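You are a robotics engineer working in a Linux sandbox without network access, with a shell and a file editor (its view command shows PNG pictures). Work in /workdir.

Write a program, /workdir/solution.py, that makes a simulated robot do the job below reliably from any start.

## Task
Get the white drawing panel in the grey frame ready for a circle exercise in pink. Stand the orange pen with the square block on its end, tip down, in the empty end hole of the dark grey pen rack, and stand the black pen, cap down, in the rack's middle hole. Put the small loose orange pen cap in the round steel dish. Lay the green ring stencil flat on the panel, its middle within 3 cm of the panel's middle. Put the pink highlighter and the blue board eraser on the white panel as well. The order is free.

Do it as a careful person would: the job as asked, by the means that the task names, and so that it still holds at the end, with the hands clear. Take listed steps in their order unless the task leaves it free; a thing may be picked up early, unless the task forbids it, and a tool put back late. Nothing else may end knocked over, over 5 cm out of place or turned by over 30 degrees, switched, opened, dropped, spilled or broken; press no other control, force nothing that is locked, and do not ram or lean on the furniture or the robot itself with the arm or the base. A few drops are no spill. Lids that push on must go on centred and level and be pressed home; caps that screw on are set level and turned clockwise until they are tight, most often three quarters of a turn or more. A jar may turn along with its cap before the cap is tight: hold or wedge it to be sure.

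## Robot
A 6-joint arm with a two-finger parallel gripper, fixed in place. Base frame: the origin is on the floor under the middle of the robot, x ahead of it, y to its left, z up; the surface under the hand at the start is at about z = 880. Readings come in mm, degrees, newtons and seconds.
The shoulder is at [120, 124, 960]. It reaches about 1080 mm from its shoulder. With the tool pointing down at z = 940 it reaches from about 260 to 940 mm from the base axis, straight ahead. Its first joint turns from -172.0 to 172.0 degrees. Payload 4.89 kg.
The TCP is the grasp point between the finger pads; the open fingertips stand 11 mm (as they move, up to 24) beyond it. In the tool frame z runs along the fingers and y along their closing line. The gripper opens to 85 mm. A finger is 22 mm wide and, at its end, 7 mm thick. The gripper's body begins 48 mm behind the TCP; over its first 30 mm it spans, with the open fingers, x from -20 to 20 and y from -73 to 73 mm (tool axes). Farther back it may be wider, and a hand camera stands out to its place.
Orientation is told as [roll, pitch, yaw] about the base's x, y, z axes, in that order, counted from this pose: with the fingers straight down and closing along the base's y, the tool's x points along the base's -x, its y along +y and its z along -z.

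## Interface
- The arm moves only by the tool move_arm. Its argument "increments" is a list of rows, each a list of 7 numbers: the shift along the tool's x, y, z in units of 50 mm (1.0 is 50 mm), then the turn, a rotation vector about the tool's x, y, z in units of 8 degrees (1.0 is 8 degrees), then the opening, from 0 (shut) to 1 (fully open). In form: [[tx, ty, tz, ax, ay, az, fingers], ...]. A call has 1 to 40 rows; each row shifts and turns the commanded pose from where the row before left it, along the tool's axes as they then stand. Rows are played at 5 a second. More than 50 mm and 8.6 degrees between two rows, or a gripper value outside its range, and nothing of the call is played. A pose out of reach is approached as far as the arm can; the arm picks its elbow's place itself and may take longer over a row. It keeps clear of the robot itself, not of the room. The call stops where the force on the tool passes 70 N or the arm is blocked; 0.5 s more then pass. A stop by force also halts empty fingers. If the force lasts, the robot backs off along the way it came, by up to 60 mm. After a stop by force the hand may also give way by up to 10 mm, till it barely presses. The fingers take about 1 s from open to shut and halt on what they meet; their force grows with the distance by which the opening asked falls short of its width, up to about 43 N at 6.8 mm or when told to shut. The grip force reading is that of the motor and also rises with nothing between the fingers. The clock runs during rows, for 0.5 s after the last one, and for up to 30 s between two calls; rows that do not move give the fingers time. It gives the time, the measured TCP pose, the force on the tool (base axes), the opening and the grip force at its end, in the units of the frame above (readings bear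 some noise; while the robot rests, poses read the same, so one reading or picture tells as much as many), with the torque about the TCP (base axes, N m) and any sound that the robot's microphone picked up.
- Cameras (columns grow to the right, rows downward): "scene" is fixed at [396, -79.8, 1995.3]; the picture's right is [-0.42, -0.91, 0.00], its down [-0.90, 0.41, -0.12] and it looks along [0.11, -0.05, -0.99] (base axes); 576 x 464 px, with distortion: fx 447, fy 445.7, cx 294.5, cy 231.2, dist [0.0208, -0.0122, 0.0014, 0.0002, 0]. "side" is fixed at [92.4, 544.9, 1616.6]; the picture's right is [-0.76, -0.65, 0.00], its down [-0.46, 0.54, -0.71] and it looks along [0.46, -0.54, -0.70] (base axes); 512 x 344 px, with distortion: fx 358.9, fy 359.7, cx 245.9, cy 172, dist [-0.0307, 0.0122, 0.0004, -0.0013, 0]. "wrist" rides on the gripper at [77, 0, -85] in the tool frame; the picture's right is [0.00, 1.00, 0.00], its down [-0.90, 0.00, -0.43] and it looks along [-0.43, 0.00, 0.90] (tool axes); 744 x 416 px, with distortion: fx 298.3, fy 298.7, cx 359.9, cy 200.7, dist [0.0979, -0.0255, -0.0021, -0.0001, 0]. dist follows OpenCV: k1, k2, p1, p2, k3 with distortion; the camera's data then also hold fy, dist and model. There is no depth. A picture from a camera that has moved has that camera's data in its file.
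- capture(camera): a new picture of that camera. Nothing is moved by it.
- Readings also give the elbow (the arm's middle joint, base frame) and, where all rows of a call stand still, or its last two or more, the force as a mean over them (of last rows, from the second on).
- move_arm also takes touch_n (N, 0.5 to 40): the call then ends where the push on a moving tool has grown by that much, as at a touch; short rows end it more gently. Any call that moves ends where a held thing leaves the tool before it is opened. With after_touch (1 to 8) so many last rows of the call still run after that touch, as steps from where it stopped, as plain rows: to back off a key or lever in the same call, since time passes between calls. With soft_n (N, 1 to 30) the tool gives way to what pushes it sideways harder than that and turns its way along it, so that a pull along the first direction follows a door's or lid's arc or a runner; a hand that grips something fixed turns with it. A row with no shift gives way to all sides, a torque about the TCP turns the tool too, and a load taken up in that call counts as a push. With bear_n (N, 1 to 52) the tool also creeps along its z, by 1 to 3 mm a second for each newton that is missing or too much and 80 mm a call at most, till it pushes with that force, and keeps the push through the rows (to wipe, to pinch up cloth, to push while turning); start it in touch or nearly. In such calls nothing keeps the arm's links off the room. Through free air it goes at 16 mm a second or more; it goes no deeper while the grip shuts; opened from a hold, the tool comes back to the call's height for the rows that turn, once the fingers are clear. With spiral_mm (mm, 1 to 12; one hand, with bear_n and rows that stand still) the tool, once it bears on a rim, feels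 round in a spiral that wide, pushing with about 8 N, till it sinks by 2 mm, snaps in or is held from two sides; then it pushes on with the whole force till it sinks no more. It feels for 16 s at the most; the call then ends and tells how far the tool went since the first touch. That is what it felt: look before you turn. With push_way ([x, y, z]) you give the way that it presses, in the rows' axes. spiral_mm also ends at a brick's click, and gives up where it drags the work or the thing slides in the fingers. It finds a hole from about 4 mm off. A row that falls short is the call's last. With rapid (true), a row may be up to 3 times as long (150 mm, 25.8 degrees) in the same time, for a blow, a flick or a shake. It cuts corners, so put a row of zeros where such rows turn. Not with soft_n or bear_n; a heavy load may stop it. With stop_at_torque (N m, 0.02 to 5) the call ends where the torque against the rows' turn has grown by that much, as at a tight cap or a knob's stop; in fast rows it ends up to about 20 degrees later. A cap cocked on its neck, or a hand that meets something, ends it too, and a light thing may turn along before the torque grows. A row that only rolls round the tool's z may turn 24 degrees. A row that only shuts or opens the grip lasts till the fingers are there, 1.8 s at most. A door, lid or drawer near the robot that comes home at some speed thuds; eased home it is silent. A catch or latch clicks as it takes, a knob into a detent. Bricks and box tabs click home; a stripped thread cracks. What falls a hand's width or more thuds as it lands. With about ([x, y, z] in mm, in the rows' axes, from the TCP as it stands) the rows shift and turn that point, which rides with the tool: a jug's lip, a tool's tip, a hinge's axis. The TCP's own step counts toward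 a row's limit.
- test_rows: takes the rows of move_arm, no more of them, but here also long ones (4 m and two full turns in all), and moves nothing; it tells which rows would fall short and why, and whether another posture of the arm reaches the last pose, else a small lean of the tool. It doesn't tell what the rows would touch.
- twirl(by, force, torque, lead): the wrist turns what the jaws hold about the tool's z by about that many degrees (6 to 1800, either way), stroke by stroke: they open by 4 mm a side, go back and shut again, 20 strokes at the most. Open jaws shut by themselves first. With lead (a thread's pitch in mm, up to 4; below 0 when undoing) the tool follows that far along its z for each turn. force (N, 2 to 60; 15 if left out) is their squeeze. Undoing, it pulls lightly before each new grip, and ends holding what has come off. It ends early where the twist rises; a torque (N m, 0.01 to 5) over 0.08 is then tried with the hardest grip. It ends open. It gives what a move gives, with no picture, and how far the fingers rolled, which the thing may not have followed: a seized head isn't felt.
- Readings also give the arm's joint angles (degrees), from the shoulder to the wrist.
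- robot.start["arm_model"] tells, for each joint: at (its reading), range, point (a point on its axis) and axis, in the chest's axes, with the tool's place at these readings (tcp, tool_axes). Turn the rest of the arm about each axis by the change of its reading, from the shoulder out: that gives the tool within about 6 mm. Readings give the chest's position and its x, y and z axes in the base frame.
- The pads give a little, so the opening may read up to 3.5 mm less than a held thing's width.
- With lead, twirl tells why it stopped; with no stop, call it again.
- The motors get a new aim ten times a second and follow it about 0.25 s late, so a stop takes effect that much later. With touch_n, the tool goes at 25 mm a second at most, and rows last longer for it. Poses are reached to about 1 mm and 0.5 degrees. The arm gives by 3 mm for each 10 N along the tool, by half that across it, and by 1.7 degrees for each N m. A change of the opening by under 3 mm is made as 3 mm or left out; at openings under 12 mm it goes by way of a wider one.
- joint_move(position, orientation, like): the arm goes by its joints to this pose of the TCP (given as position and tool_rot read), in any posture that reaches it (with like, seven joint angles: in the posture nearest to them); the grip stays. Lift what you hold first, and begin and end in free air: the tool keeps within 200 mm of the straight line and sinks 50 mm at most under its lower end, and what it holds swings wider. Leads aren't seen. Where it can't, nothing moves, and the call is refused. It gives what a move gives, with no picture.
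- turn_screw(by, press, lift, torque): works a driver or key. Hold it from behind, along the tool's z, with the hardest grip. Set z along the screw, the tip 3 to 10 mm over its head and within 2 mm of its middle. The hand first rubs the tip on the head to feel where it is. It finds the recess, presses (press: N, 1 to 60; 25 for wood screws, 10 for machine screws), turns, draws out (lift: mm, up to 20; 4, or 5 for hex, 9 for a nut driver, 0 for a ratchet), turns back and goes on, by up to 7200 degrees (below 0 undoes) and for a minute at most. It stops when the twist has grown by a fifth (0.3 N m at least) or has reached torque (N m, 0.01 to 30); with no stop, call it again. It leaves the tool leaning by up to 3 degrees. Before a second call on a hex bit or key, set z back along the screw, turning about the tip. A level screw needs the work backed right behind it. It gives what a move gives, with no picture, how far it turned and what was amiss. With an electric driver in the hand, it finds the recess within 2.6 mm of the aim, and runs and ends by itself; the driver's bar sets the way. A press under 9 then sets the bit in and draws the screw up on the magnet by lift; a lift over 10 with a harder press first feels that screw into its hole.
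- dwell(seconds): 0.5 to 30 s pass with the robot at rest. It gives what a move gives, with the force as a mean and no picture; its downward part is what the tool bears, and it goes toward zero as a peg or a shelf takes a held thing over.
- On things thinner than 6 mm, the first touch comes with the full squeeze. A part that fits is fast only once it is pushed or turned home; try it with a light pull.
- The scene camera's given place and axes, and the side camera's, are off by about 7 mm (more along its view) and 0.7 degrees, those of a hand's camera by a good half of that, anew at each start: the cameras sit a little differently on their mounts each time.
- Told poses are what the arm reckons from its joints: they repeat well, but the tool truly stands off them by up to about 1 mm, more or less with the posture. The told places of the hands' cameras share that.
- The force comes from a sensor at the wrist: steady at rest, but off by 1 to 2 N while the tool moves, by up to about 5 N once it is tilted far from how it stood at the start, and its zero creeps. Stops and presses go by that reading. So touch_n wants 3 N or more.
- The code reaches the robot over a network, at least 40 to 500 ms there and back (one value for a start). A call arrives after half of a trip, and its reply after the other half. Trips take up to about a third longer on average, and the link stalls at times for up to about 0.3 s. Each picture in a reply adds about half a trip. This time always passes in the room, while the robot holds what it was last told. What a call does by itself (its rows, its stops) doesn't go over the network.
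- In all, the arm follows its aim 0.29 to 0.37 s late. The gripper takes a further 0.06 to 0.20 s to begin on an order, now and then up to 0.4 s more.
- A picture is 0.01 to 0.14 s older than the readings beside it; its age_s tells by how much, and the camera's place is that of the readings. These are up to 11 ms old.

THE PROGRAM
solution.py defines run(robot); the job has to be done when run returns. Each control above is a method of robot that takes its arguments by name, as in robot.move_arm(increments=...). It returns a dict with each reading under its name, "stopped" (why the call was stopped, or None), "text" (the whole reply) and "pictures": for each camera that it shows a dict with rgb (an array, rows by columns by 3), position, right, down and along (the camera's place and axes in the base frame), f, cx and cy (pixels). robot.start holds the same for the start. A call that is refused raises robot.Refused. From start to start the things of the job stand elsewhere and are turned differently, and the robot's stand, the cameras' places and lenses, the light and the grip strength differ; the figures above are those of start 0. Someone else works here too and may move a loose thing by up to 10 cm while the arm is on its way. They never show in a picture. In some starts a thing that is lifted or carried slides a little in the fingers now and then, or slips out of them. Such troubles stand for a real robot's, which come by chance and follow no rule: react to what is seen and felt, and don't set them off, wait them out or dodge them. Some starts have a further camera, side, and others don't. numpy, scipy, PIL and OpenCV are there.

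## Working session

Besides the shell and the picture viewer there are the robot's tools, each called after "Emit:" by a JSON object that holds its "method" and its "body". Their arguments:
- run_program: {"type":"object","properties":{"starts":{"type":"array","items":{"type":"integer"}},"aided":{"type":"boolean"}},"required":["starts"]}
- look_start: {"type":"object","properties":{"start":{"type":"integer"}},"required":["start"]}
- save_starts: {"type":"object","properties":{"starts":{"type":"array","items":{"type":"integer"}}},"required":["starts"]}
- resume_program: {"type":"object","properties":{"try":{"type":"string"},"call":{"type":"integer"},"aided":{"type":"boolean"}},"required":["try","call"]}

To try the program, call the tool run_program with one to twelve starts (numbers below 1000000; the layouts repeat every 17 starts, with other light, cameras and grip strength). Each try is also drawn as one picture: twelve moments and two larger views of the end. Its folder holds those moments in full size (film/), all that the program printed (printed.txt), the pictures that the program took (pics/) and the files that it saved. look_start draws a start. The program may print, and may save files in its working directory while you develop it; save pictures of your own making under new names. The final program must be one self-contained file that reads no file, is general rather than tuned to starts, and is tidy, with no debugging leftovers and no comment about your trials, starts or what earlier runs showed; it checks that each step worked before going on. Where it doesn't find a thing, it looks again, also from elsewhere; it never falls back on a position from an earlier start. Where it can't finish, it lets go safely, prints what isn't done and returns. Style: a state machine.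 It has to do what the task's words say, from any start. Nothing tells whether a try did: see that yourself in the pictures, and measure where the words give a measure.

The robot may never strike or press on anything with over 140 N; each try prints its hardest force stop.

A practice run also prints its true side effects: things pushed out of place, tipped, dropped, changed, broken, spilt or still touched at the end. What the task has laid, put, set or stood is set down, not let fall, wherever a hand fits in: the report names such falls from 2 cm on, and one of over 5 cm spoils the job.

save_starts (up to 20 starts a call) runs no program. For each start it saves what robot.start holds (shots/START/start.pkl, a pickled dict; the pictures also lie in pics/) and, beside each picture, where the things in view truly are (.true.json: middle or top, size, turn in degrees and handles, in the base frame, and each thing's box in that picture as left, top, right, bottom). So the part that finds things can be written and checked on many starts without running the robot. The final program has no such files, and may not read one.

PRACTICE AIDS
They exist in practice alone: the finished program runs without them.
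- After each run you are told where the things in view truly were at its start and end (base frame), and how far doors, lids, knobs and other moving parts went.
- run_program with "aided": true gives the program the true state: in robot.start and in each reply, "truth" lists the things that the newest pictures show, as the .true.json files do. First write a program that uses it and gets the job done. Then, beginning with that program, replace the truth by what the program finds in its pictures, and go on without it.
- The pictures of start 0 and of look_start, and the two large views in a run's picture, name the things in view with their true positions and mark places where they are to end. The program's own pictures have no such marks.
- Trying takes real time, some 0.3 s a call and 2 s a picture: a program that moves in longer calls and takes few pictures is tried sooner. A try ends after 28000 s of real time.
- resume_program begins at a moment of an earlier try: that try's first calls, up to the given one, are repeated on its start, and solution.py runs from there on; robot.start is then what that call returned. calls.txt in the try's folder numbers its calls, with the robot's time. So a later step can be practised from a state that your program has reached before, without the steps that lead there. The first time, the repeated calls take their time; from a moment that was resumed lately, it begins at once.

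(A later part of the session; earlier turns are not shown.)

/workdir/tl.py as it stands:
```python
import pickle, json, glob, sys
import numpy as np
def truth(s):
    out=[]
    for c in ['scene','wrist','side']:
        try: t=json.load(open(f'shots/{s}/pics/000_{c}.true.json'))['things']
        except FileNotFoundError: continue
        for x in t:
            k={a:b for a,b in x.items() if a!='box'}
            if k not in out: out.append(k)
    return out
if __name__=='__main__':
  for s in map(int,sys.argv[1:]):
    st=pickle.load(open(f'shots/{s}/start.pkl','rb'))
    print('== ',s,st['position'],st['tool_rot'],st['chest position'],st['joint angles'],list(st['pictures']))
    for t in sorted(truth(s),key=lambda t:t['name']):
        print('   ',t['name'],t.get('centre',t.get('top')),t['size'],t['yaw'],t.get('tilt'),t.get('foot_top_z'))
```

View /workdir/v/scene0.png

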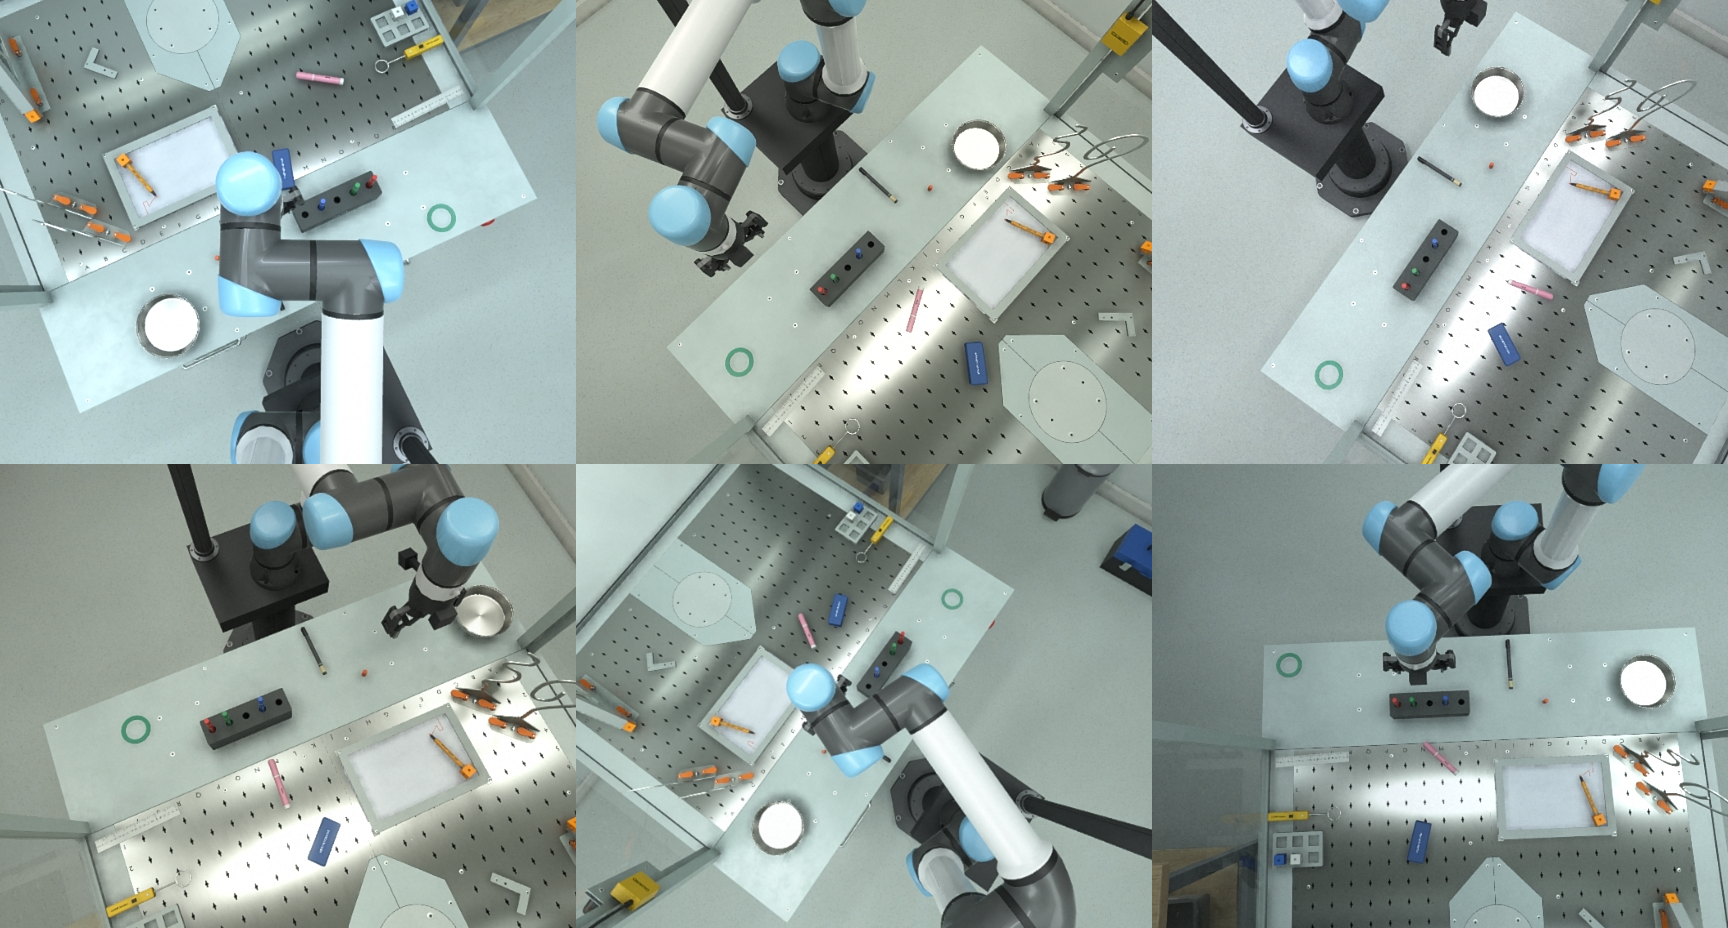

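```bash
cd /workdir; sed -i "s/t\['size'\],t\['yaw'\]/t.get('size'),t.get('yaw')/" tl.py; python3 - <<'E'
from tl import *
import collections
D=collections.defaultdict(list)
for s in range(17):
    st=pickle.load(open(f'shots/{s}/start.pkl','rb'))
    print(s,st['position'],st['tool_rot'],st['chest position'],st['joint angles'],list(st['pictures']), st['pictures']['wrist']['f'], st['pictures']['scene']['position'])
    for t in truth(s):
        n=t['name']
        if n=='pen': n+=str(t['size'][0])
        if n=='pen cap': n+=str(t['tilt']>45)
        if n=='white drawing panel': n+=str('top' in t)
        D[n].append((s,t))
for n,l in D.items():
    if n=='pen11.0': continue
    print(n)
    for s,t in l: print('  ',s,t.get('centre',t.get('top')),t.get('yaw'),t.get('tilt'),t.get('foot_top_z'), '' if 'size' in t else t)
E
```

```text
0 [530.3, -76.8, 1200.1] [0.0, 0.0, 0.0] [0.0, 0.0, 960.1] [-25.6, -4.1, 0.0, 85.5, 81.5, 90.0, -25.6] ['scene', 'wrist', 'side'] 298.3 [ 396.   -79.8 1995.3]
1 [387.9, -432.3, 1165.8] [0.0, 0.0, 0.0] [-0.1, 0.1, 959.9] [-67.1, 4.7, 0.0, 81.8, 86.5, 90.0, -67.1] ['scene', 'wrist', 'side'] 298.3 [ 675.8 -352.6 1994.2]
2 [392.1, 183.0, 1179.6] [0.0, -0.1, 0.0] [-0.0, -0.0, 960.1] [8.2, -18.3, 0.0, 99.8, 81.7, 90.0, 8.2] ['scene', 'wrist', 'side'] 298.3 [ 676.2 -321.5 2016.7]
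3 [524.9, 107.6, 1214.1] [0.1, 0.2, 0.1] [0.0, 0.0, 960.3] [-3.3, -3.6, 0.0, 83.0, 79.2, 89.9, -3.4] ['scene', 'wrist', 'side'] 298.3 [ 797.8 -260.2 2012.6]
4 [558.8, -40.8, 1166.5] [0.0, 0.0, 0.0] [-0.0, -0.2, 960.0] [-20.2, -1.2, 0.0, 87.8, 86.6, 90.0, -20.2] ['scene', 'wrist', 'side'] 298.3 [ 414.7  -12.4 2020.5]
5 [496.9, -259.4, 1184.9] [0.0, 0.0, 0.0] [0.1, 0.1, 959.8] [-46.0, 0.0, 0.0, 83.8, 83.9, 90.0, -46.0] ['scene', 'wrist', 'side'] 298.3 [ 708.1 -212.3 2100.9]
6 [-45.5, -558.7, 1222.8] [-0.1, 0.0, 0.0] [0.0, -0.1, 960.1] [-114.4, 9.4, 0.0, 68.0, 77.6, 90.0, -114.4] ['scene', 'wrist', 'side'] 298.3 [ 358.3 -831.9 1920.3]
7 [283.5, -483.2, 1169.2] [0.0, 0.0, -0.1] [-0.0, -0.0, 960.1] [-79.8, 3.3, 0.0, 82.7, 86.0, 89.9, -79.6] ['scene', 'wrist', 'side'] 298.3 [ 192.9 -677.6 2264. ]
8 [446.9, -338.4, 1193.8] [-0.1, 0.1, 0.1] [-0.1, -0.1, 959.9] [-56.2, 1.0, 0.0, 81.6, 82.6, 90.1, -56.3] ['scene', 'wrist', 'side'] 298.3 [ 715.8 -313.9 2054.3]
9 [383.4, -290.1, 1179.7] [-0.1, 0.0, 0.0] [0.1, -0.1, 960.1] [-59.8, -10.4, 0.0, 94.0, 83.7, 90.0, -59.8] ['scene', 'wrist', 'side'] 298.3 [ 283.5 -794.8 2262.6]
10 [334.7, -328.9, 1172.9] [0.0, 0.0, 0.0] [-0.0, 0.0, 960.0] [-68.3, -11.3, 0.0, 95.7, 84.4, 90.0, -68.3] ['scene', 'wrist', 'side'] 298.3 [ 441.1 -107.4 2009.7]
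11 [429.7, 200.0, 1190.3] [-0.1, 0.0, 0.1] [0.1, -0.1, 959.8] [9.8, -12.1, 0.0, 93.8, 81.7, 90.0, 9.7] ['scene', 'wrist', 'side'] 298.3 [ 540.6 -240.1 2076. ]
12 [508.7, -235.1, 1149.5] [0.0, 0.0, 0.0] [-0.1, 0.0, 960.0] [-43.0, -0.4, 0.0, 89.5, 89.1, 90.0, -43.0] ['scene', 'wrist', 'side'] 298.3 [ 933.  -211.6 2300.8]
13 [1.7, -468.5, 1231.6] [0.1, 0.0, -0.1] [-0.0, -0.0, 959.9] [-113.6, -3.9, 0.0, 80.6, 76.7, 90.1, -113.5] ['scene', 'wrist', 'side'] 298.3 [ 219.  -397.1 1963.3]
14 [13.3, -474.1, 1235.6] [-0.1, 0.0, 0.0] [-0.1, 0.2, 960.0] [-112.0, -3.2, 0.0, 79.5, 76.4, 90.0, -111.9] ['scene', 'wrist', 'side'] 298.3 [ 253.  -421.9 2019.6]
15 [460.9, 97.0, 1205.4] [0.0, 0.0, 0.0] [0.3, 0.1, 960.1] [-5.4, -12.9, 0.0, 92.2, 79.3, 90.0, -5.4] ['scene', 'wrist', 'side'] 298.3 [ 524.7  -50.2 2059.8]
16 [538.5, -157.1, 1184.7] [-0.1, -0.2, 0.1] [-0.1, -0.1, 960.3] [-33.6, -0.7, 0.0, 84.7, 84.2, 89.9, -33.8] ['scene', 'wrist', 'side'] 298.3 [ 423.2 -185.7 2041.6]
pen25.0
   0 [809.0, 167.0, 894.0] 107.0 94 [877.0, 912.0] 
   1 [809.0, 117.0, 894.0] 107.0 94 [877.0, 912.0] 
   2 [859.0, 167.0, 894.0] 107.0 94 [877.0, 912.0] 
   3 [759.0, 167.0, 894.0] 107.0 94 [877.0, 912.0] 
   4 [809.0, 167.0, 894.0] 107.0 94 [877.0, 912.0] 
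   5 [809.0, 167.0, 894.0] 107.0 94 [877.0, 912.0] 
   6 [690.0, -525.0, 894.0] 62.0 94 [877.0, 912.0] 
   7 [655.0, -419.0, 894.0] 62.0 94 [877.0, 912.0] 
   8 [809.0, 167.0, 894.0] 107.0 94 [877.0, 912.0] 
   9 [726.0, -490.0, 894.0] 62.0 94 [877.0, 912.0] 
   10 [759.0, 167.0, 894.0] 107.0 94 [877.0, 912.0] 
   11 [809.0, 217.0, 894.0] 107.0 94 [877.0, 912.0] 
   12 [809.0, 117.0, 894.0] 107.0 94 [877.0, 912.0] 
   13 [690.0, -454.0, 894.0] 62.0 94 [877.0, 912.0] 
   14 [761.0, -454.0, 894.0] 62.0 94 [877.0, 912.0] 
   15 [759.0, 117.0, 894.0] 107.0 94 [877.0, 912.0] 
   16 [759.0, 167.0, 894.0] 107.0 94 [877.0, 912.0] 
pen rack first hole
   0 [540.0, -166.0, 886.0] -90.0 None None 
   1 [540.0, -216.0, 886.0] -90.0 None None 
   2 [590.0, -166.0, 886.0] -90.0 None None 
   3 [490.0, -166.0, 886.0] -90.0 None None 
   4 [540.0, -166.0, 886.0] -90.0 None None 
   5 [540.0, -166.0, 886.0] -90.0 None None 
   6 [265.0, -570.0, 886.0] -135.0 None None 
   7 [229.0, -464.0, 886.0] -135.0 None None 
   9 [300.0, -535.0, 886.0] -135.0 None None 
   10 [490.0, -166.0, 886.0] -90.0 None None 
   11 [540.0, -116.0, 886.0] -90.0 None None 
   12 [540.0, -216.0, 886.0] -90.0 None None 
   13 [265.0, -499.0, 886.0] -135.0 None None 
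   14 [335.0, -499.0, 886.0] -135.0 None None 
   15 [490.0, -216.0, 886.0] -90.0 None None 
   16 [490.0, -166.0, 886.0] -90.0 None None 
worn pen
   0 [432.0, -22.0, 886.0] -90.0 90 [878.0, 893.0] 
   1 [432.0, -72.0, 886.0] -90.0 90 [878.0, 893.0] 
   2 [482.0, -22.0, 886.0] -90.0 90 [878.0, 893.0] 
   3 [382.0, -22.0, 886.0] -90.0 90 [878.0, 893.0] 
   4 [432.0, -22.0, 886.0] -90.0 90 [878.0, 893.0] 
   5 [432.0, -22.0, 886.0] -90.0 90 [878.0, 893.0] 
   6 [290.0, -391.0, 886.0] -135.0 90 [878.0, 893.0] 
   7 [254.0, -285.0, 886.0] -135.0 90 [878.0, 893.0] 
   8 [432.0, -22.0, 886.0] -90.0 90 [878.0, 893.0] 
   9 [325.0, -356.0, 886.0] -135.0 90 [878.0, 893.0] 
   10 [382.0, -22.0, 886.0] -90.0 90 [878.0, 893.0] 
   11 [432.0, 28.0, 886.0] -90.0 90 [878.0, 893.0] 
   12 [432.0, -72.0, 886.0] -90.0 90 [878.0, 893.0] 
   13 [290.0, -321.0, 886.0] -135.0 90 [878.0, 893.0] 
   14 [360.0, -321.0, 886.0] -135.0 90 [878.0, 893.0] 
   15 [382.0, -72.0, 886.0] -90.0 90 [878.0, 893.0] 
   16 [382.0, -22.0, 886.0] -90.0 90 [878.0, 893.0] 
pen capFalse
   0 [540.0, 69.0, 893.0] -90.0 0 [880.0, 907.0] 
   1 [540.0, 19.0, 893.0] -90.0 0 [880.0, 907.0] 
   2 [590.0, 69.0, 893.0] -90.0 0 [880.0, 907.0] 
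   3 [490.0, 69.0, 893.0] -90.0 0 [880.0, 907.0] 
   4 [540.0, 69.0, 893.0] -90.0 0 [880.0, 907.0] 
   5 [540.0, 69.0, 893.0] -90.0 0 [880.0, 907.0] 
   6 [431.0, -403.0, 893.0] -135.0 0 [880.0, 907.0] 
   7 [396.0, -297.0, 893.0] -135.0 0 [880.0, 907.0] 
   8 [540.0, 69.0, 893.0] -90.0 0 [880.0, 907.0] 
   9 [466.0, -368.0, 893.0] -135.0 0 [880.0, 907.0] 
   10 [490.0, 69.0, 893.0] -90.0 0 [880.0, 907.0] 
   11 [540.0, 119.0, 893.0] -90.0 0 [880.0, 907.0] 
   12 [540.0, 19.0, 893.0] -90.0 0 [880.0, 907.0] 
   13 [431.0, -333.0, 893.0] -135.0 0 [880.0, 907.0] 
   14 [502.0, -333.0, 893.0] -135.0 0 [880.0, 907.0] 
   15 [490.0, 19.0, 893.0] -90.0 0 [880.0, 907.0] 
   16 [490.0, 69.0, 893.0] -90.0 0 [880.0, 907.0] 
steel parts dish
   0 [440.0, 237.0, 901.0] -44.0 0 [880.0, 922.0] 
   1 [555.0, 199.0, 901.0] -93.0 0 [880.0, 922.0] 
   2 [491.0, 251.0, 901.0] 4.0 0 [880.0, 922.0] 
   3 [465.0, 423.0, 901.0] -31.0 0 [880.0, 922.0] 
   4 [517.0, 317.0, 901.0] -115.0 0 [880.0, 922.0] 
   5 [500.0, 346.0, 901.0] -168.0 0 [880.0, 922.0] 
   6 [680.0, -193.0, 901.0] 44.0 0 [880.0, 922.0] 
   7 [358.0, -167.0, 901.0] -118.0 0 [880.0, 922.0] 
   8 [553.0, 389.0, 901.0] -90.0 0 [880.0, 922.0] 
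   9 [635.0, -147.0, 901.0] 40.0 0 [880.0, 922.0] 
   10 [473.0, 246.0, 901.0] 116.0 0 [880.0, 922.0] 
   11 [500.0, 366.0, 901.0] -57.0 0 [880.0, 922.0] 
   12 [412.0, 252.0, 901.0] -122.0 0 [880.0, 922.0] 
   13 [513.0, -139.0, 901.0] 106.0 0 [880.0, 922.0] 
   14 [505.0, -158.0, 901.0] 161.0 0 [880.0, 922.0] 
   15 [370.0, 292.0, 901.0] -61.0 0 [880.0, 922.0] 
   16 [371.0, 341.0, 901.0] 166.0 0 [880.0, 922.0] 
circle stencil
   0 [397.0, -478.0, 881.0] 43.0 0 [880.0, 882.0] 
   1 [504.0, -662.0, 881.0] -152.0 0 [880.0, 882.0] 
   2 [544.0, -630.0, 881.0] 70.0 0 [880.0, 882.0] 
   3 [395.0, -512.0, 881.0] -57.0 0 [880.0, 882.0] 
   4 [491.0, -573.0, 881.0] -55.0 0 [880.0, 882.0] 
   5 [403.0, -646.0, 881.0] 20.0 0 [880.0, 882.0] 
   6 [57.0, -756.0, 881.0] 44.0 0 [880.0, 882.0] 
   7 [28.0, -608.0, 881.0] -136.0 0 [880.0, 882.0] 
   8 [518.0, -616.0, 881.0] -172.0 0 [880.0, 882.0] 
   9 [85.0, -682.0, 881.0] -2.0 0 [880.0, 882.0] 
   10 [493.0, -599.0, 881.0] 63.0 0 [880.0, 882.0] 
   11 [477.0, -601.0, 881.0] -70.0 0 [880.0, 882.0] 
   12 [443.0, -485.0, 881.0] 44.0 0 [880.0, 882.0] 
   13 [125.0, -717.0, 881.0] -67.0 0 [880.0, 882.0] 
   14 [-13.0, -641.0, 881.0] 95.0 0 [880.0, 882.0] 
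   15 [340.0, -621.0, 881.0] 52.0 0 [880.0, 882.0] 
   16 [394.0, -523.0, 881.0] -57.0 0 [880.0, 882.0] 
white drawing panelTrue
   0 [798.0, 74.0, 885.0] -90.0 None None 
   1 [798.0, 24.0, 885.0] -90.0 None None 
   2 [848.0, 74.0, 885.0] -90.0 None None 
   3 [748.0, 74.0, 885.0] -90.0 None None 
   4 [798.0, 74.0, 885.0] -90.0 None None 
   5 [798.0, 74.0, 885.0] -90.0 None None 
   6 [617.0, -583.0, 885.0] -135.0 None None 
   7 [581.0, -476.0, 885.0] -135.0 None None 
   8 [798.0, 74.0, 885.0] -90.0 None None 
   9 [652.0, -547.0, 885.0] -135.0 None None 
   10 [748.0, 74.0, 885.0] -90.0 None None 
   11 [798.0, 124.0, 885.0] -90.0 None None 
   12 [798.0, 24.0, 885.0] -90.0 None None 
   13 [617.0, -512.0, 885.0] -135.0 None None 
   14 [687.0, -512.0, 885.0] -135.0 None None 
   15 [748.0, 24.0, 885.0] -90.0 None None 
   16 [748.0, 74.0, 885.0] -90.0 None None 
highlighter
   0 [857.0, -358.0, 888.0] 56.0 0 [880.0, 897.0] 
   1 [736.0, -252.0, 888.0] -63.0 0 [880.0, 897.0] 
   2 [859.0, -160.0, 888.0] 14.0 0 [880.0, 897.0] 
   3 [660.0, -239.0, 888.0] 177.0 0 [880.0, 897.0] 
   4 [813.0, -209.0, 888.0] -32.0 0 [880.0, 897.0] 
   5 [685.0, -227.0, 888.0] -135.0 0 [880.0, 897.0] 
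   6 [423.0, -802.0, 888.0] 170.0 0 [880.0, 897.0] 
   7 [304.0, -790.0, 888.0] -155.0 0 [880.0, 897.0] 
   8 [710.0, -127.0, 888.0] 24.0 0 [880.0, 897.0] 
   9 [308.0, -821.0, 888.0] 149.0 0 [880.0, 897.0] 
   10 [774.0, -132.0, 888.0] 21.0 0 [880.0, 897.0] 
   11 [700.0, -247.0, 888.0] -149.0 0 [880.0, 897.0] 
   12 [703.0, -372.0, 888.0] 14.0 0 [880.0, 897.0] 
   13 [441.0, -703.0, 888.0] 128.0 0 [880.0, 897.0] 
   14 [376.0, -633.0, 888.0] -141.0 0 [880.0, 897.0] 
   15 [745.0, -384.0, 888.0] 93.0 0 [880.0, 897.0] 
   16 [763.0, -132.0, 888.0] -180.0 0 [880.0, 897.0] 
board eraser
   0 [674.0, -170.0, 894.0] 165.0 0 [880.0, 908.0] 
   1 [936.0, -243.0, 894.0] -41.0 0 [880.0, 908.0] 
   2 [875.0, -318.0, 894.0] -29.0 0 [880.0, 908.0] 
   3 [822.0, -196.0, 894.0] -47.0 0 [880.0, 908.0] 
   4 [770.0, -321.0, 894.0] -67.0 0 [880.0, 908.0] 
   5 [899.0, -292.0, 894.0] 165.0 0 [880.0, 908.0] 
   6 [235.0, -799.0, 894.0] -7.0 0 [880.0, 908.0] 
   7 [273.0, -607.0, 894.0] 23.0 0 [880.0, 908.0] 
   8 [961.0, -337.0, 894.0] -22.0 0 [880.0, 908.0] 
   9 [511.0, -787.0, 894.0] -130.0 0 [880.0, 908.0] 
   10 [820.0, -298.0, 894.0] 67.0 0 [880.0, 908.0] 
   11 [917.0, -334.0, 894.0] 107.0 0 [880.0, 908.0] 
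   12 [883.0, -311.0, 894.0] 65.0 0 [880.0, 908.0] 
   13 [375.0, -790.0, 894.0] -11.0 0 [880.0, 908.0] 
   14 [502.0, -793.0, 894.0] -138.0 0 [880.0, 908.0] 
   15 [646.0, -435.0, 894.0] -54.0 0 [880.0, 908.0] 
   16 [857.0, -372.0, 894.0] 100.0 0 [880.0, 908.0] 
pen rack
   0 [540.0, -250.0, 914.0] -90.0 0 [880.0, 948.0] 
   1 [540.0, -300.0, 914.0] -90.0 0 [880.0, 948.0] 
   4 [540.0, -250.0, 914.0] -90.0 0 [880.0, 948.0] 
   5 [540.0, -250.0, 914.0] -90.0 0 [880.0, 948.0] 
   6 [205.0, -629.0, 914.0] -135.0 0 [880.0, 948.0] 
   7 [170.0, -523.0, 914.0] -135.0 0 [880.0, 948.0] 
   8 [540.0, -250.0, 914.0] -90.0 0 [880.0, 948.0] 
   9 [241.0, -594.0, 914.0] -135.0 0 [880.0, 948.0] 
   10 [490.0, -250.0, 914.0] -90.0 0 [880.0, 948.0] 
   12 [540.0, -300.0, 914.0] -90.0 0 [880.0, 948.0] 
   13 [205.0, -559.0, 914.0] -135.0 0 [880.0, 948.0] 
   14 [276.0, -559.0, 914.0] -135.0 0 [880.0, 948.0] 
   16 [490.0, -250.0, 914.0] -90.0 0 [880.0, 948.0] 
pen capTrue
   0 [369.0, -23.0, 885.0] -90.0 90 [877.0, 893.0] 
   2 [419.0, -23.0, 885.0] -90.0 90 [877.0, 893.0] 
   3 [319.0, -23.0, 885.0] -90.0 90 [877.0, 893.0] 
   4 [369.0, -23.0, 885.0] -90.0 90 [877.0, 893.0] 
   5 [369.0, -23.0, 885.0] -90.0 90 [877.0, 893.0] 
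   7 [210.0, -242.0, 885.0] -135.0 90 [877.0, 893.0] 
   8 [369.0, -23.0, 885.0] -90.0 90 [877.0, 893.0] 
   9 [281.0, -313.0, 885.0] -135.0 90 [877.0, 893.0] 
   11 [369.0, 27.0, 885.0] -90.0 90 [877.0, 893.0] 
   12 [369.0, -73.0, 885.0] -90.0 90 [877.0, 893.0] 
   15 [319.0, -73.0, 885.0] -90.0 90 [877.0, 893.0] 
   16 [319.0, -23.0, 885.0] -90.0 90 [877.0, 893.0] 
white drawing panelFalse
   0 [798.0, 67.0, 884.0] -90.0 0 [883.0, 885.0] 
   3 [748.0, 68.0, 884.0] -90.0 0 [883.0, 885.0] 
   4 [798.0, 67.0, 884.0] -90.0 0 [883.0, 885.0] 
   7 [577.0, -481.0, 884.0] -135.0 0 [883.0, 885.0] 
   15 [748.0, 18.0, 884.0] -90.0 0 [883.0, 885.0] 
   16 [748.0, 67.0, 884.0] -90.0 0 [883.0, 885.0] 
drawing frame
   0 [800.0, 75.0, 883.0] -90.0 0 [876.0, 890.0] 
   3 [750.0, 75.0, 883.0] -90.0 0 [876.0, 890.0] 
   4 [800.0, 75.0, 883.0] -90.0 0 [876.0, 890.0] 
pen rack third hole
   1 [540.0, -300.0, 886.0] -90.0 None None 
   2 [590.0, -250.0, 886.0] -90.0 None None 
   5 [540.0, -250.0, 886.0] -90.0 None None 
   7 [170.0, -523.0, 886.0] -135.0 None None 
   9 [241.0, -594.0, 886.0] -135.0 None None 
   10 [490.0, -250.0, 886.0] -90.0 None None 
   11 [540.0, -200.0, 886.0] -90.0 None None 
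   14 [276.0, -559.0, 886.0] -135.0 None None 
   16 [490.0, -250.0, 886.0] -90.0 None None 
light knob
   1 [354.0, -370.0, 785.0] None None None {'name': 'light knob', 'centre': [354.0, -370.0, 785.0], 'handles': [[348.0, -370.0, 785.0]], 'moves': 'turns', 'axis': [1.0, 0.0, 0.0], 'pivot': [367.0, -370.0, 785.0], 'now': 90.0, 'shut_open': [0.0, 90.0]}
   6 [25.0, -548.0, 785.0] None None None {'name': 'light knob', 'centre': [25.0, -548.0, 785.0], 'handles': [[20.0, -543.0, 785.0]], 'moves': 'turns', 'axis': [0.71, -0.71, 0.0], 'pivot': [33.0, -556.0, 785.0], 'now': 90.0, 'shut_open': [0.0, 90.0]}
   10 [305.0, -320.0, 785.0] None None None {'name': 'light knob', 'centre': [305.0, -320.0, 785.0], 'handles': [[298.0, -320.0, 785.0]], 'moves': 'turns', 'axis': [1.0, 0.0, 0.0], 'pivot': [317.0, -320.0, 785.0], 'now': 90.0, 'shut_open': [0.0, 90.0]}
   13 [25.0, -477.0, 785.0] None None None {'name': 'light knob', 'centre': [25.0, -477.0, 785.0], 'handles': [[20.0, -472.0, 785.0]], 'moves': 'turns', 'axis': [0.71, -0.71, 0.0], 'pivot': [33.0, -486.0, 785.0], 'now': 90.0, 'shut_open': [0.0, 90.0]}
main switch
   1 [356.0, -270.0, 785.0] None None None {'name': 'main switch', 'centre': [356.0, -270.0, 785.0], 'handles': [[348.0, -270.0, 785.0]], 'moves': 'turns', 'axis': [1.0, 0.0, 0.0], 'pivot': [367.0, -270.0, 785.0], 'now': 90.0, 'shut_open': [0.0, 90.0]}
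   10 [306.0, -220.0, 785.0] None None None {'name': 'main switch', 'centre': [306.0, -220.0, 785.0], 'handles': [[298.0, -220.0, 785.0]], 'moves': 'turns', 'axis': [1.0, 0.0, 0.0], 'pivot': [317.0, -220.0, 785.0], 'now': 90.0, 'shut_open': [0.0, 90.0]}
   12 [356.0, -270.0, 785.0] None None None {'name': 'main switch', 'centre': [356.0, -270.0, 785.0], 'handles': [[348.0, -270.0, 785.0]], 'moves': 'turns', 'axis': [1.0, 0.0, 0.0], 'pivot': [367.0, -270.0, 785.0], 'now': 90.0, 'shut_open': [0.0, 90.0]}
wavy contour stand
   3 [669.0, 296.0, 1019.0] -135.0 0 [876.0, 1161.0] 
   9 [753.0, -334.0, 1019.0] -180.0 0 [876.0, 1161.0] 
   11 [719.0, 346.0, 1019.0] -135.0 0 [876.0, 1161.0] 
   15 [669.0, 246.0, 1019.0] -135.0 0 [876.0, 1161.0] 
wavy front clamp lever
   3 [640.0, 265.0, 894.0] None None None {'name': 'wavy front clamp lever', 'centre': [640.0, 265.0, 894.0], 'handles': [[627.0, 252.0, 895.0]], 'moves': 'turns', 'axis': [-0.71, 0.71, 0.0], 'pivot': [650.0, 275.0, 891.0], 'now': -0.0, 'shut_open': [0.0, 90.0]}
   9 [711.0, -336.0, 894.0] None None None {'name': 'wavy front clamp lever', 'centre': [711.0, -336.0, 894.0], 'handles': [[693.0, -336.0, 895.0]], 'moves': 'turns', 'axis': [0.0, 1.0, 0.0], 'pivot': [725.0, -336.0, 891.0], 'now': -0.0, 'shut_open': [0.0, 90.0]}
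   11 [691.0, 315.0, 894.0] None None None {'name': 'wavy front clamp lever', 'centre': [691.0, 315.0, 894.0], 'handles': [[677.0, 302.0, 895.0]], 'moves': 'turns', 'axis': [-0.71, 0.71, 0.0], 'pivot': [700.0, 325.0, 891.0], 'now': -0.0, 'shut_open': [0.0, 90.0]}
   15 [640.0, 215.0, 894.0] None None None {'name': 'wavy front clamp lever', 'centre': [640.0, 215.0, 894.0], 'handles': [[627.0, 202.0, 895.0]], 'moves': 'turns', 'axis': [-0.71, 0.71, 0.0], 'pivot': [650.0, 225.0, 891.0], 'now': -0.0, 'shut_open': [0.0, 90.0]}
wavy rear clamp lever
   3 [690.0, 315.0, 894.0] None None None {'name': 'wavy rear clamp lever', 'centre': [690.0, 315.0, 894.0], 'handles': [[677.0, 302.0, 895.0]], 'moves': 'turns', 'axis': [-0.71, 0.71, 0.0], 'pivot': [700.0, 325.0, 891.0], 'now': -0.0, 'shut_open': [0.0, 90.0]}
   15 [690.0, 265.0, 894.0] None None None {'name': 'wavy rear clamp lever', 'centre': [690.0, 265.0, 894.0], 'handles': [[677.0, 252.0, 895.0]], 'moves': 'turns', 'axis': [-0.71, 0.71, 0.0], 'pivot': [700.0, 275.0, 891.0], 'now': -0.0, 'shut_open': [0.0, 90.0]}
spiral contour stand
   15 [769.0, 296.0, 1029.0] -135.0 0 [876.0, 1182.0] 
```

View /workdir/v/scene6.png

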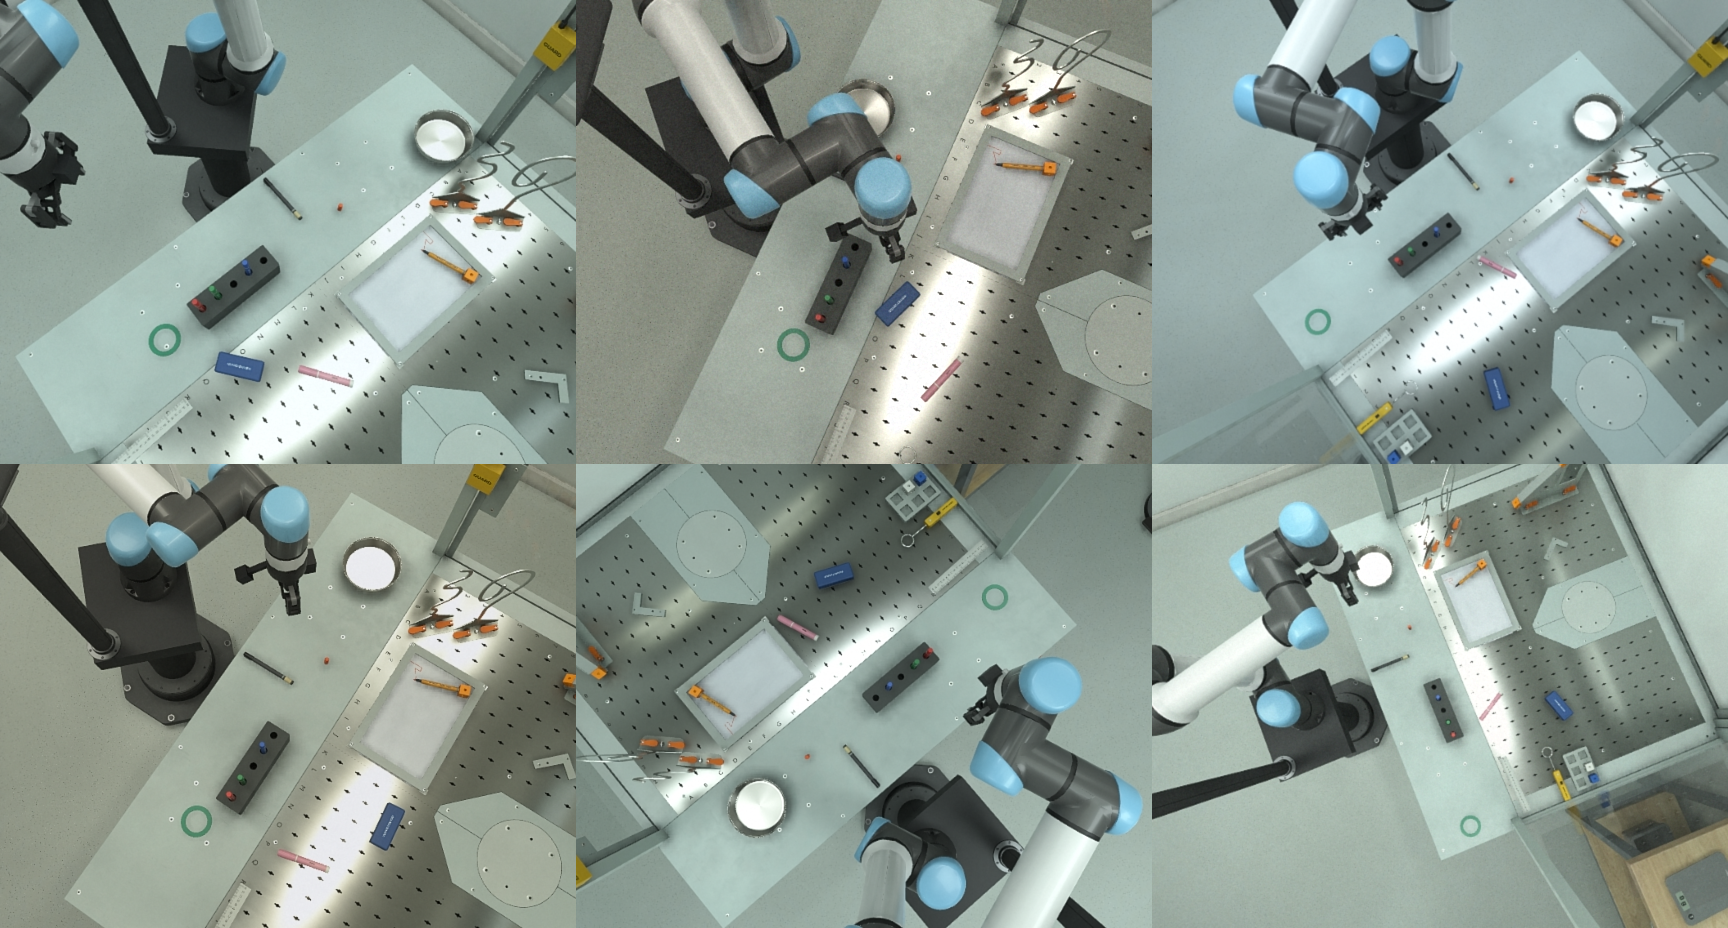

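View /workdir/v/scene12.png

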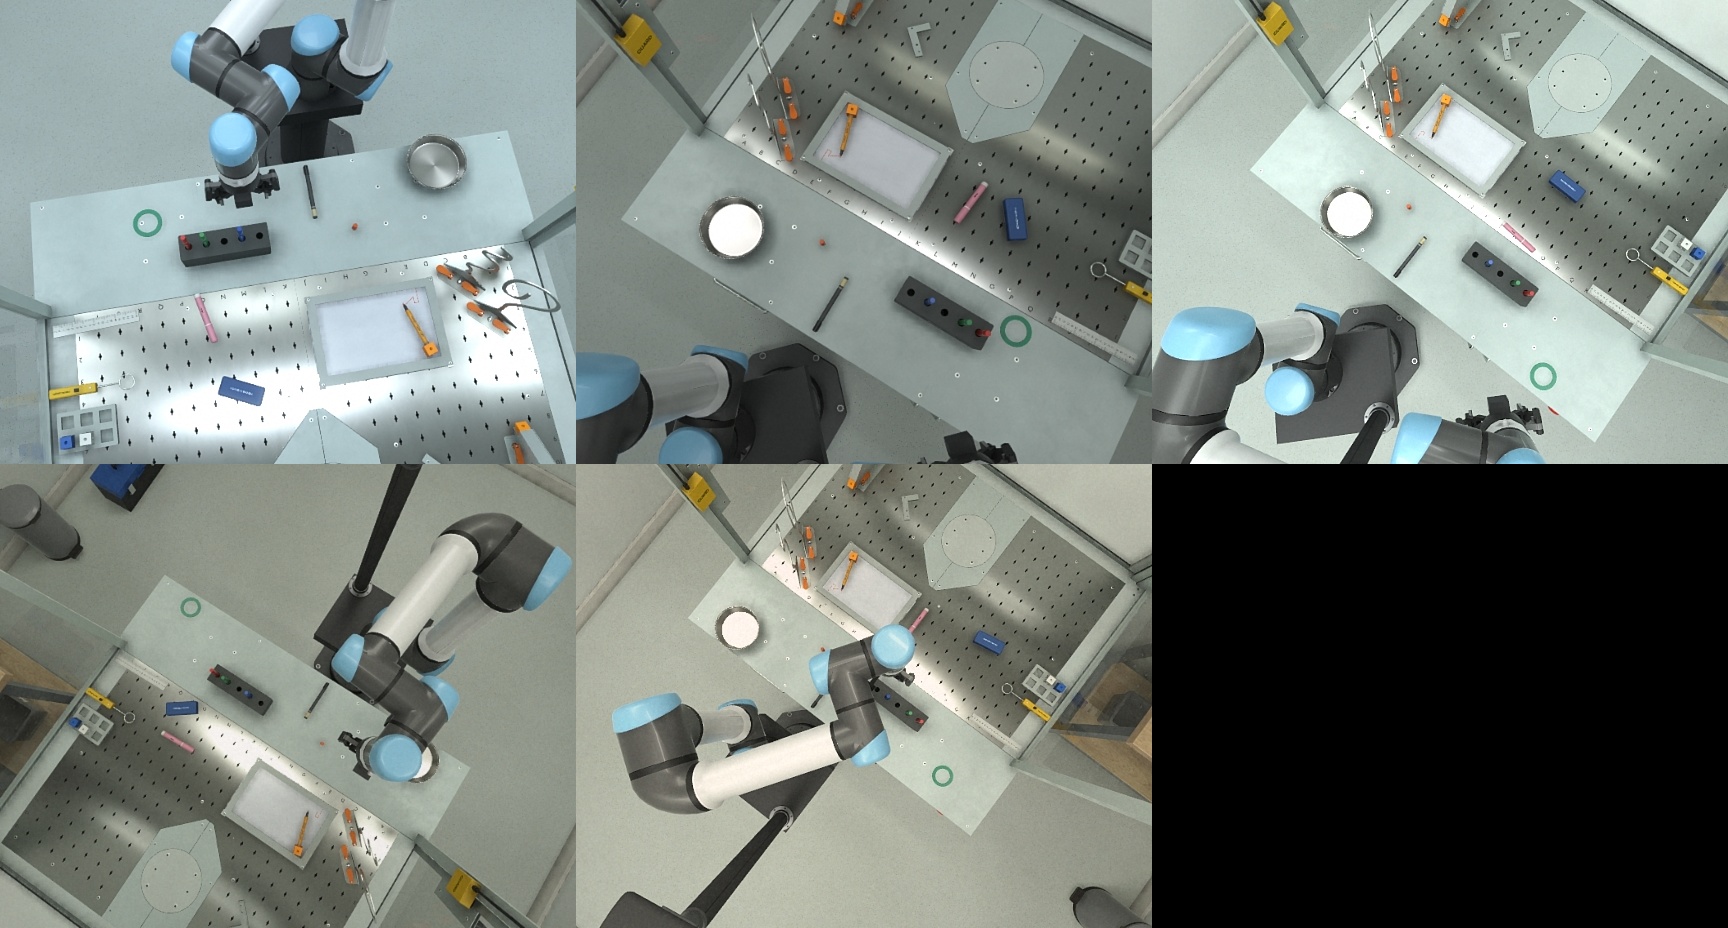

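```bash
cd /workdir; python3 -c "
import cv2, numpy as np
ims=[cv2.imread(f'shots/{s}/pics/000_side.png') for s in [1,2,3,4,6,7,9,11,15]]
cv2.imwrite('v/side.png',np.vstack([np.hstack(ims[i:i+3]) for i in (0,3,6)]))
ims=[cv2.imread(f'shots/{s}/pics/000_wrist.png') for s in [3,4,7,12]]
cv2.imwrite('v/wrist.png',np.vstack([np.hstack(ims[i:i+2]) for i in (0,2)]))
import pickle
for s in range(17):
    st=pickle.load(open(f'shots/{s}/start.pkl','rb'))
    w=st['pictures']['wrist']; sc=st['pictures']['scene']
    print(s,w['f'],w['cx'],w['cy'],w['dist'],np.round(w['position']-st['position'],1),w['along'],sc['f'],sc['cx'],sc['model'],st['pictures']['side']['position'])
"
```

```text
0 298.3 359.9 200.7 [ 0.0979 -0.0255 -0.0021 -0.0001  0.    ] [-76.5   0.1  84.6] [ 4.312e-01 -6.000e-04 -9.023e-01] 447.0 294.5 radial [  92.4  544.9 1616.6]
1 298.3 359.9 200.7 [ 0.0979 -0.0255 -0.0021 -0.0001  0.    ] [-77.5  -0.5  84.4] [ 4.318e-01  2.000e-04 -9.020e-01] 413.7 294.5 radial [ 224.7  507.2 1564. ]
2 298.3 359.9 200.7 [ 0.0979 -0.0255 -0.0021 -0.0001  0.    ] [-77.2   0.5  84.3] [ 4.335e-01 -2.000e-04 -9.011e-01] 424.9 294.5 radial [ -54.5 -747.9 1529.6]
3 298.3 359.9 200.7 [ 0.0979 -0.0255 -0.0021 -0.0001  0.    ] [-76.6   0.1  84.6] [ 0.4271  0.0023 -0.9042] 469.6 294.5 radial [-116.7 -678.6 1547.2]
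4 298.3 359.9 200.7 [ 0.0979 -0.0255 -0.0021 -0.0001  0.    ] [-77.2   0.4  83.8] [ 0.43   -0.0011 -0.9029] 361.1 294.5 radial [ 963.9  445.4 1745.1]
5 298.3 359.9 200.7 [ 0.0979 -0.0255 -0.0021 -0.0001  0.    ] [-76.    0.   84.2] [ 4.310e-01 -3.000e-04 -9.023e-01] 437.9 294.5 radial [1043.2  459.6 1793.6]
6 298.3 359.9 200.7 [ 0.0979 -0.0255 -0.0021 -0.0001  0.    ] [-77.1  -0.4  84.6] [ 0.4297 -0.002  -0.9029] 450.8 294.5 radial [ 487.1  126.9 1792.3]
7 298.3 359.9 200.7 [ 0.0979 -0.0255 -0.0021 -0.0001  0.    ] [-76.7   0.2  84.5] [ 4.322e-01 -1.000e-04 -9.018e-01] 621.8 294.5 radial [ 449.9  144.4 1718.5]
8 298.3 359.9 200.7 [ 0.0979 -0.0255 -0.0021 -0.0001  0.    ] [-76.7  -0.1  84.4] [ 0.4286 -0.0016 -0.9035] 408.7 294.5 radial [1182.8  115.9 1880.7]
9 298.3 359.9 200.7 [ 0.0979 -0.0255 -0.0021 -0.0001  0.    ] [-76.5   0.   84.2] [ 0.4292 -0.0018 -0.9032] 585.0 294.5 radial [-383.8 -382.3 1530. ]
10 298.3 359.9 200.7 [ 0.0979 -0.0255 -0.0021 -0.0001  0.    ] [-76.7   0.6  84.6] [ 4.315e-01 -2.000e-04 -9.021e-01] 416.6 294.5 radial [ 146.9  578.5 1573.8]
11 298.3 359.9 200.7 [ 0.0979 -0.0255 -0.0021 -0.0001  0.    ] [-77.1  -0.6  84.3] [ 0.4296 -0.0012 -0.903 ] 335.9 294.5 radial [1033.   631.  2143.8]
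12 298.3 359.9 200.7 [ 0.0979 -0.0255 -0.0021 -0.0001  0.    ] [-76.3  -0.1  84.5] [ 4.305e-01 -5.000e-04 -9.026e-01] 596.6 294.5 radial [ 159.   669.4 2041.7]
13 298.3 359.9 200.7 [ 0.0979 -0.0255 -0.0021 -0.0001  0.    ] [-76.5  -0.2  84.5] [ 0.43    0.0012 -0.9028] 459.1 294.5 radial [ 820.5 -170.6 1798.1]
14 298.3 359.9 200.7 [ 0.0979 -0.0255 -0.0021 -0.0001  0.    ] [-76.9   0.1  84.2] [ 0.4309 -0.002  -0.9024] 396.7 294.5 radial [ 637.8   31.3 1834.5]
15 298.3 359.9 200.7 [ 0.0979 -0.0255 -0.0021 -0.0001  0.    ] [-76.3   0.1  84.4] [ 4.318e-01 -4.000e-04 -9.020e-01] 351.0 294.5 radial [1087.4  -52.3 1848.8]
16 298.3 359.9 200.7 [ 0.0979 -0.0255 -0.0021 -0.0001  0.    ] [-77.1   0.3  84.1] [ 0.4334 -0.0016 -0.9013] 335.1 294.5 radial [ 643.1  518.4 1851.5]
```

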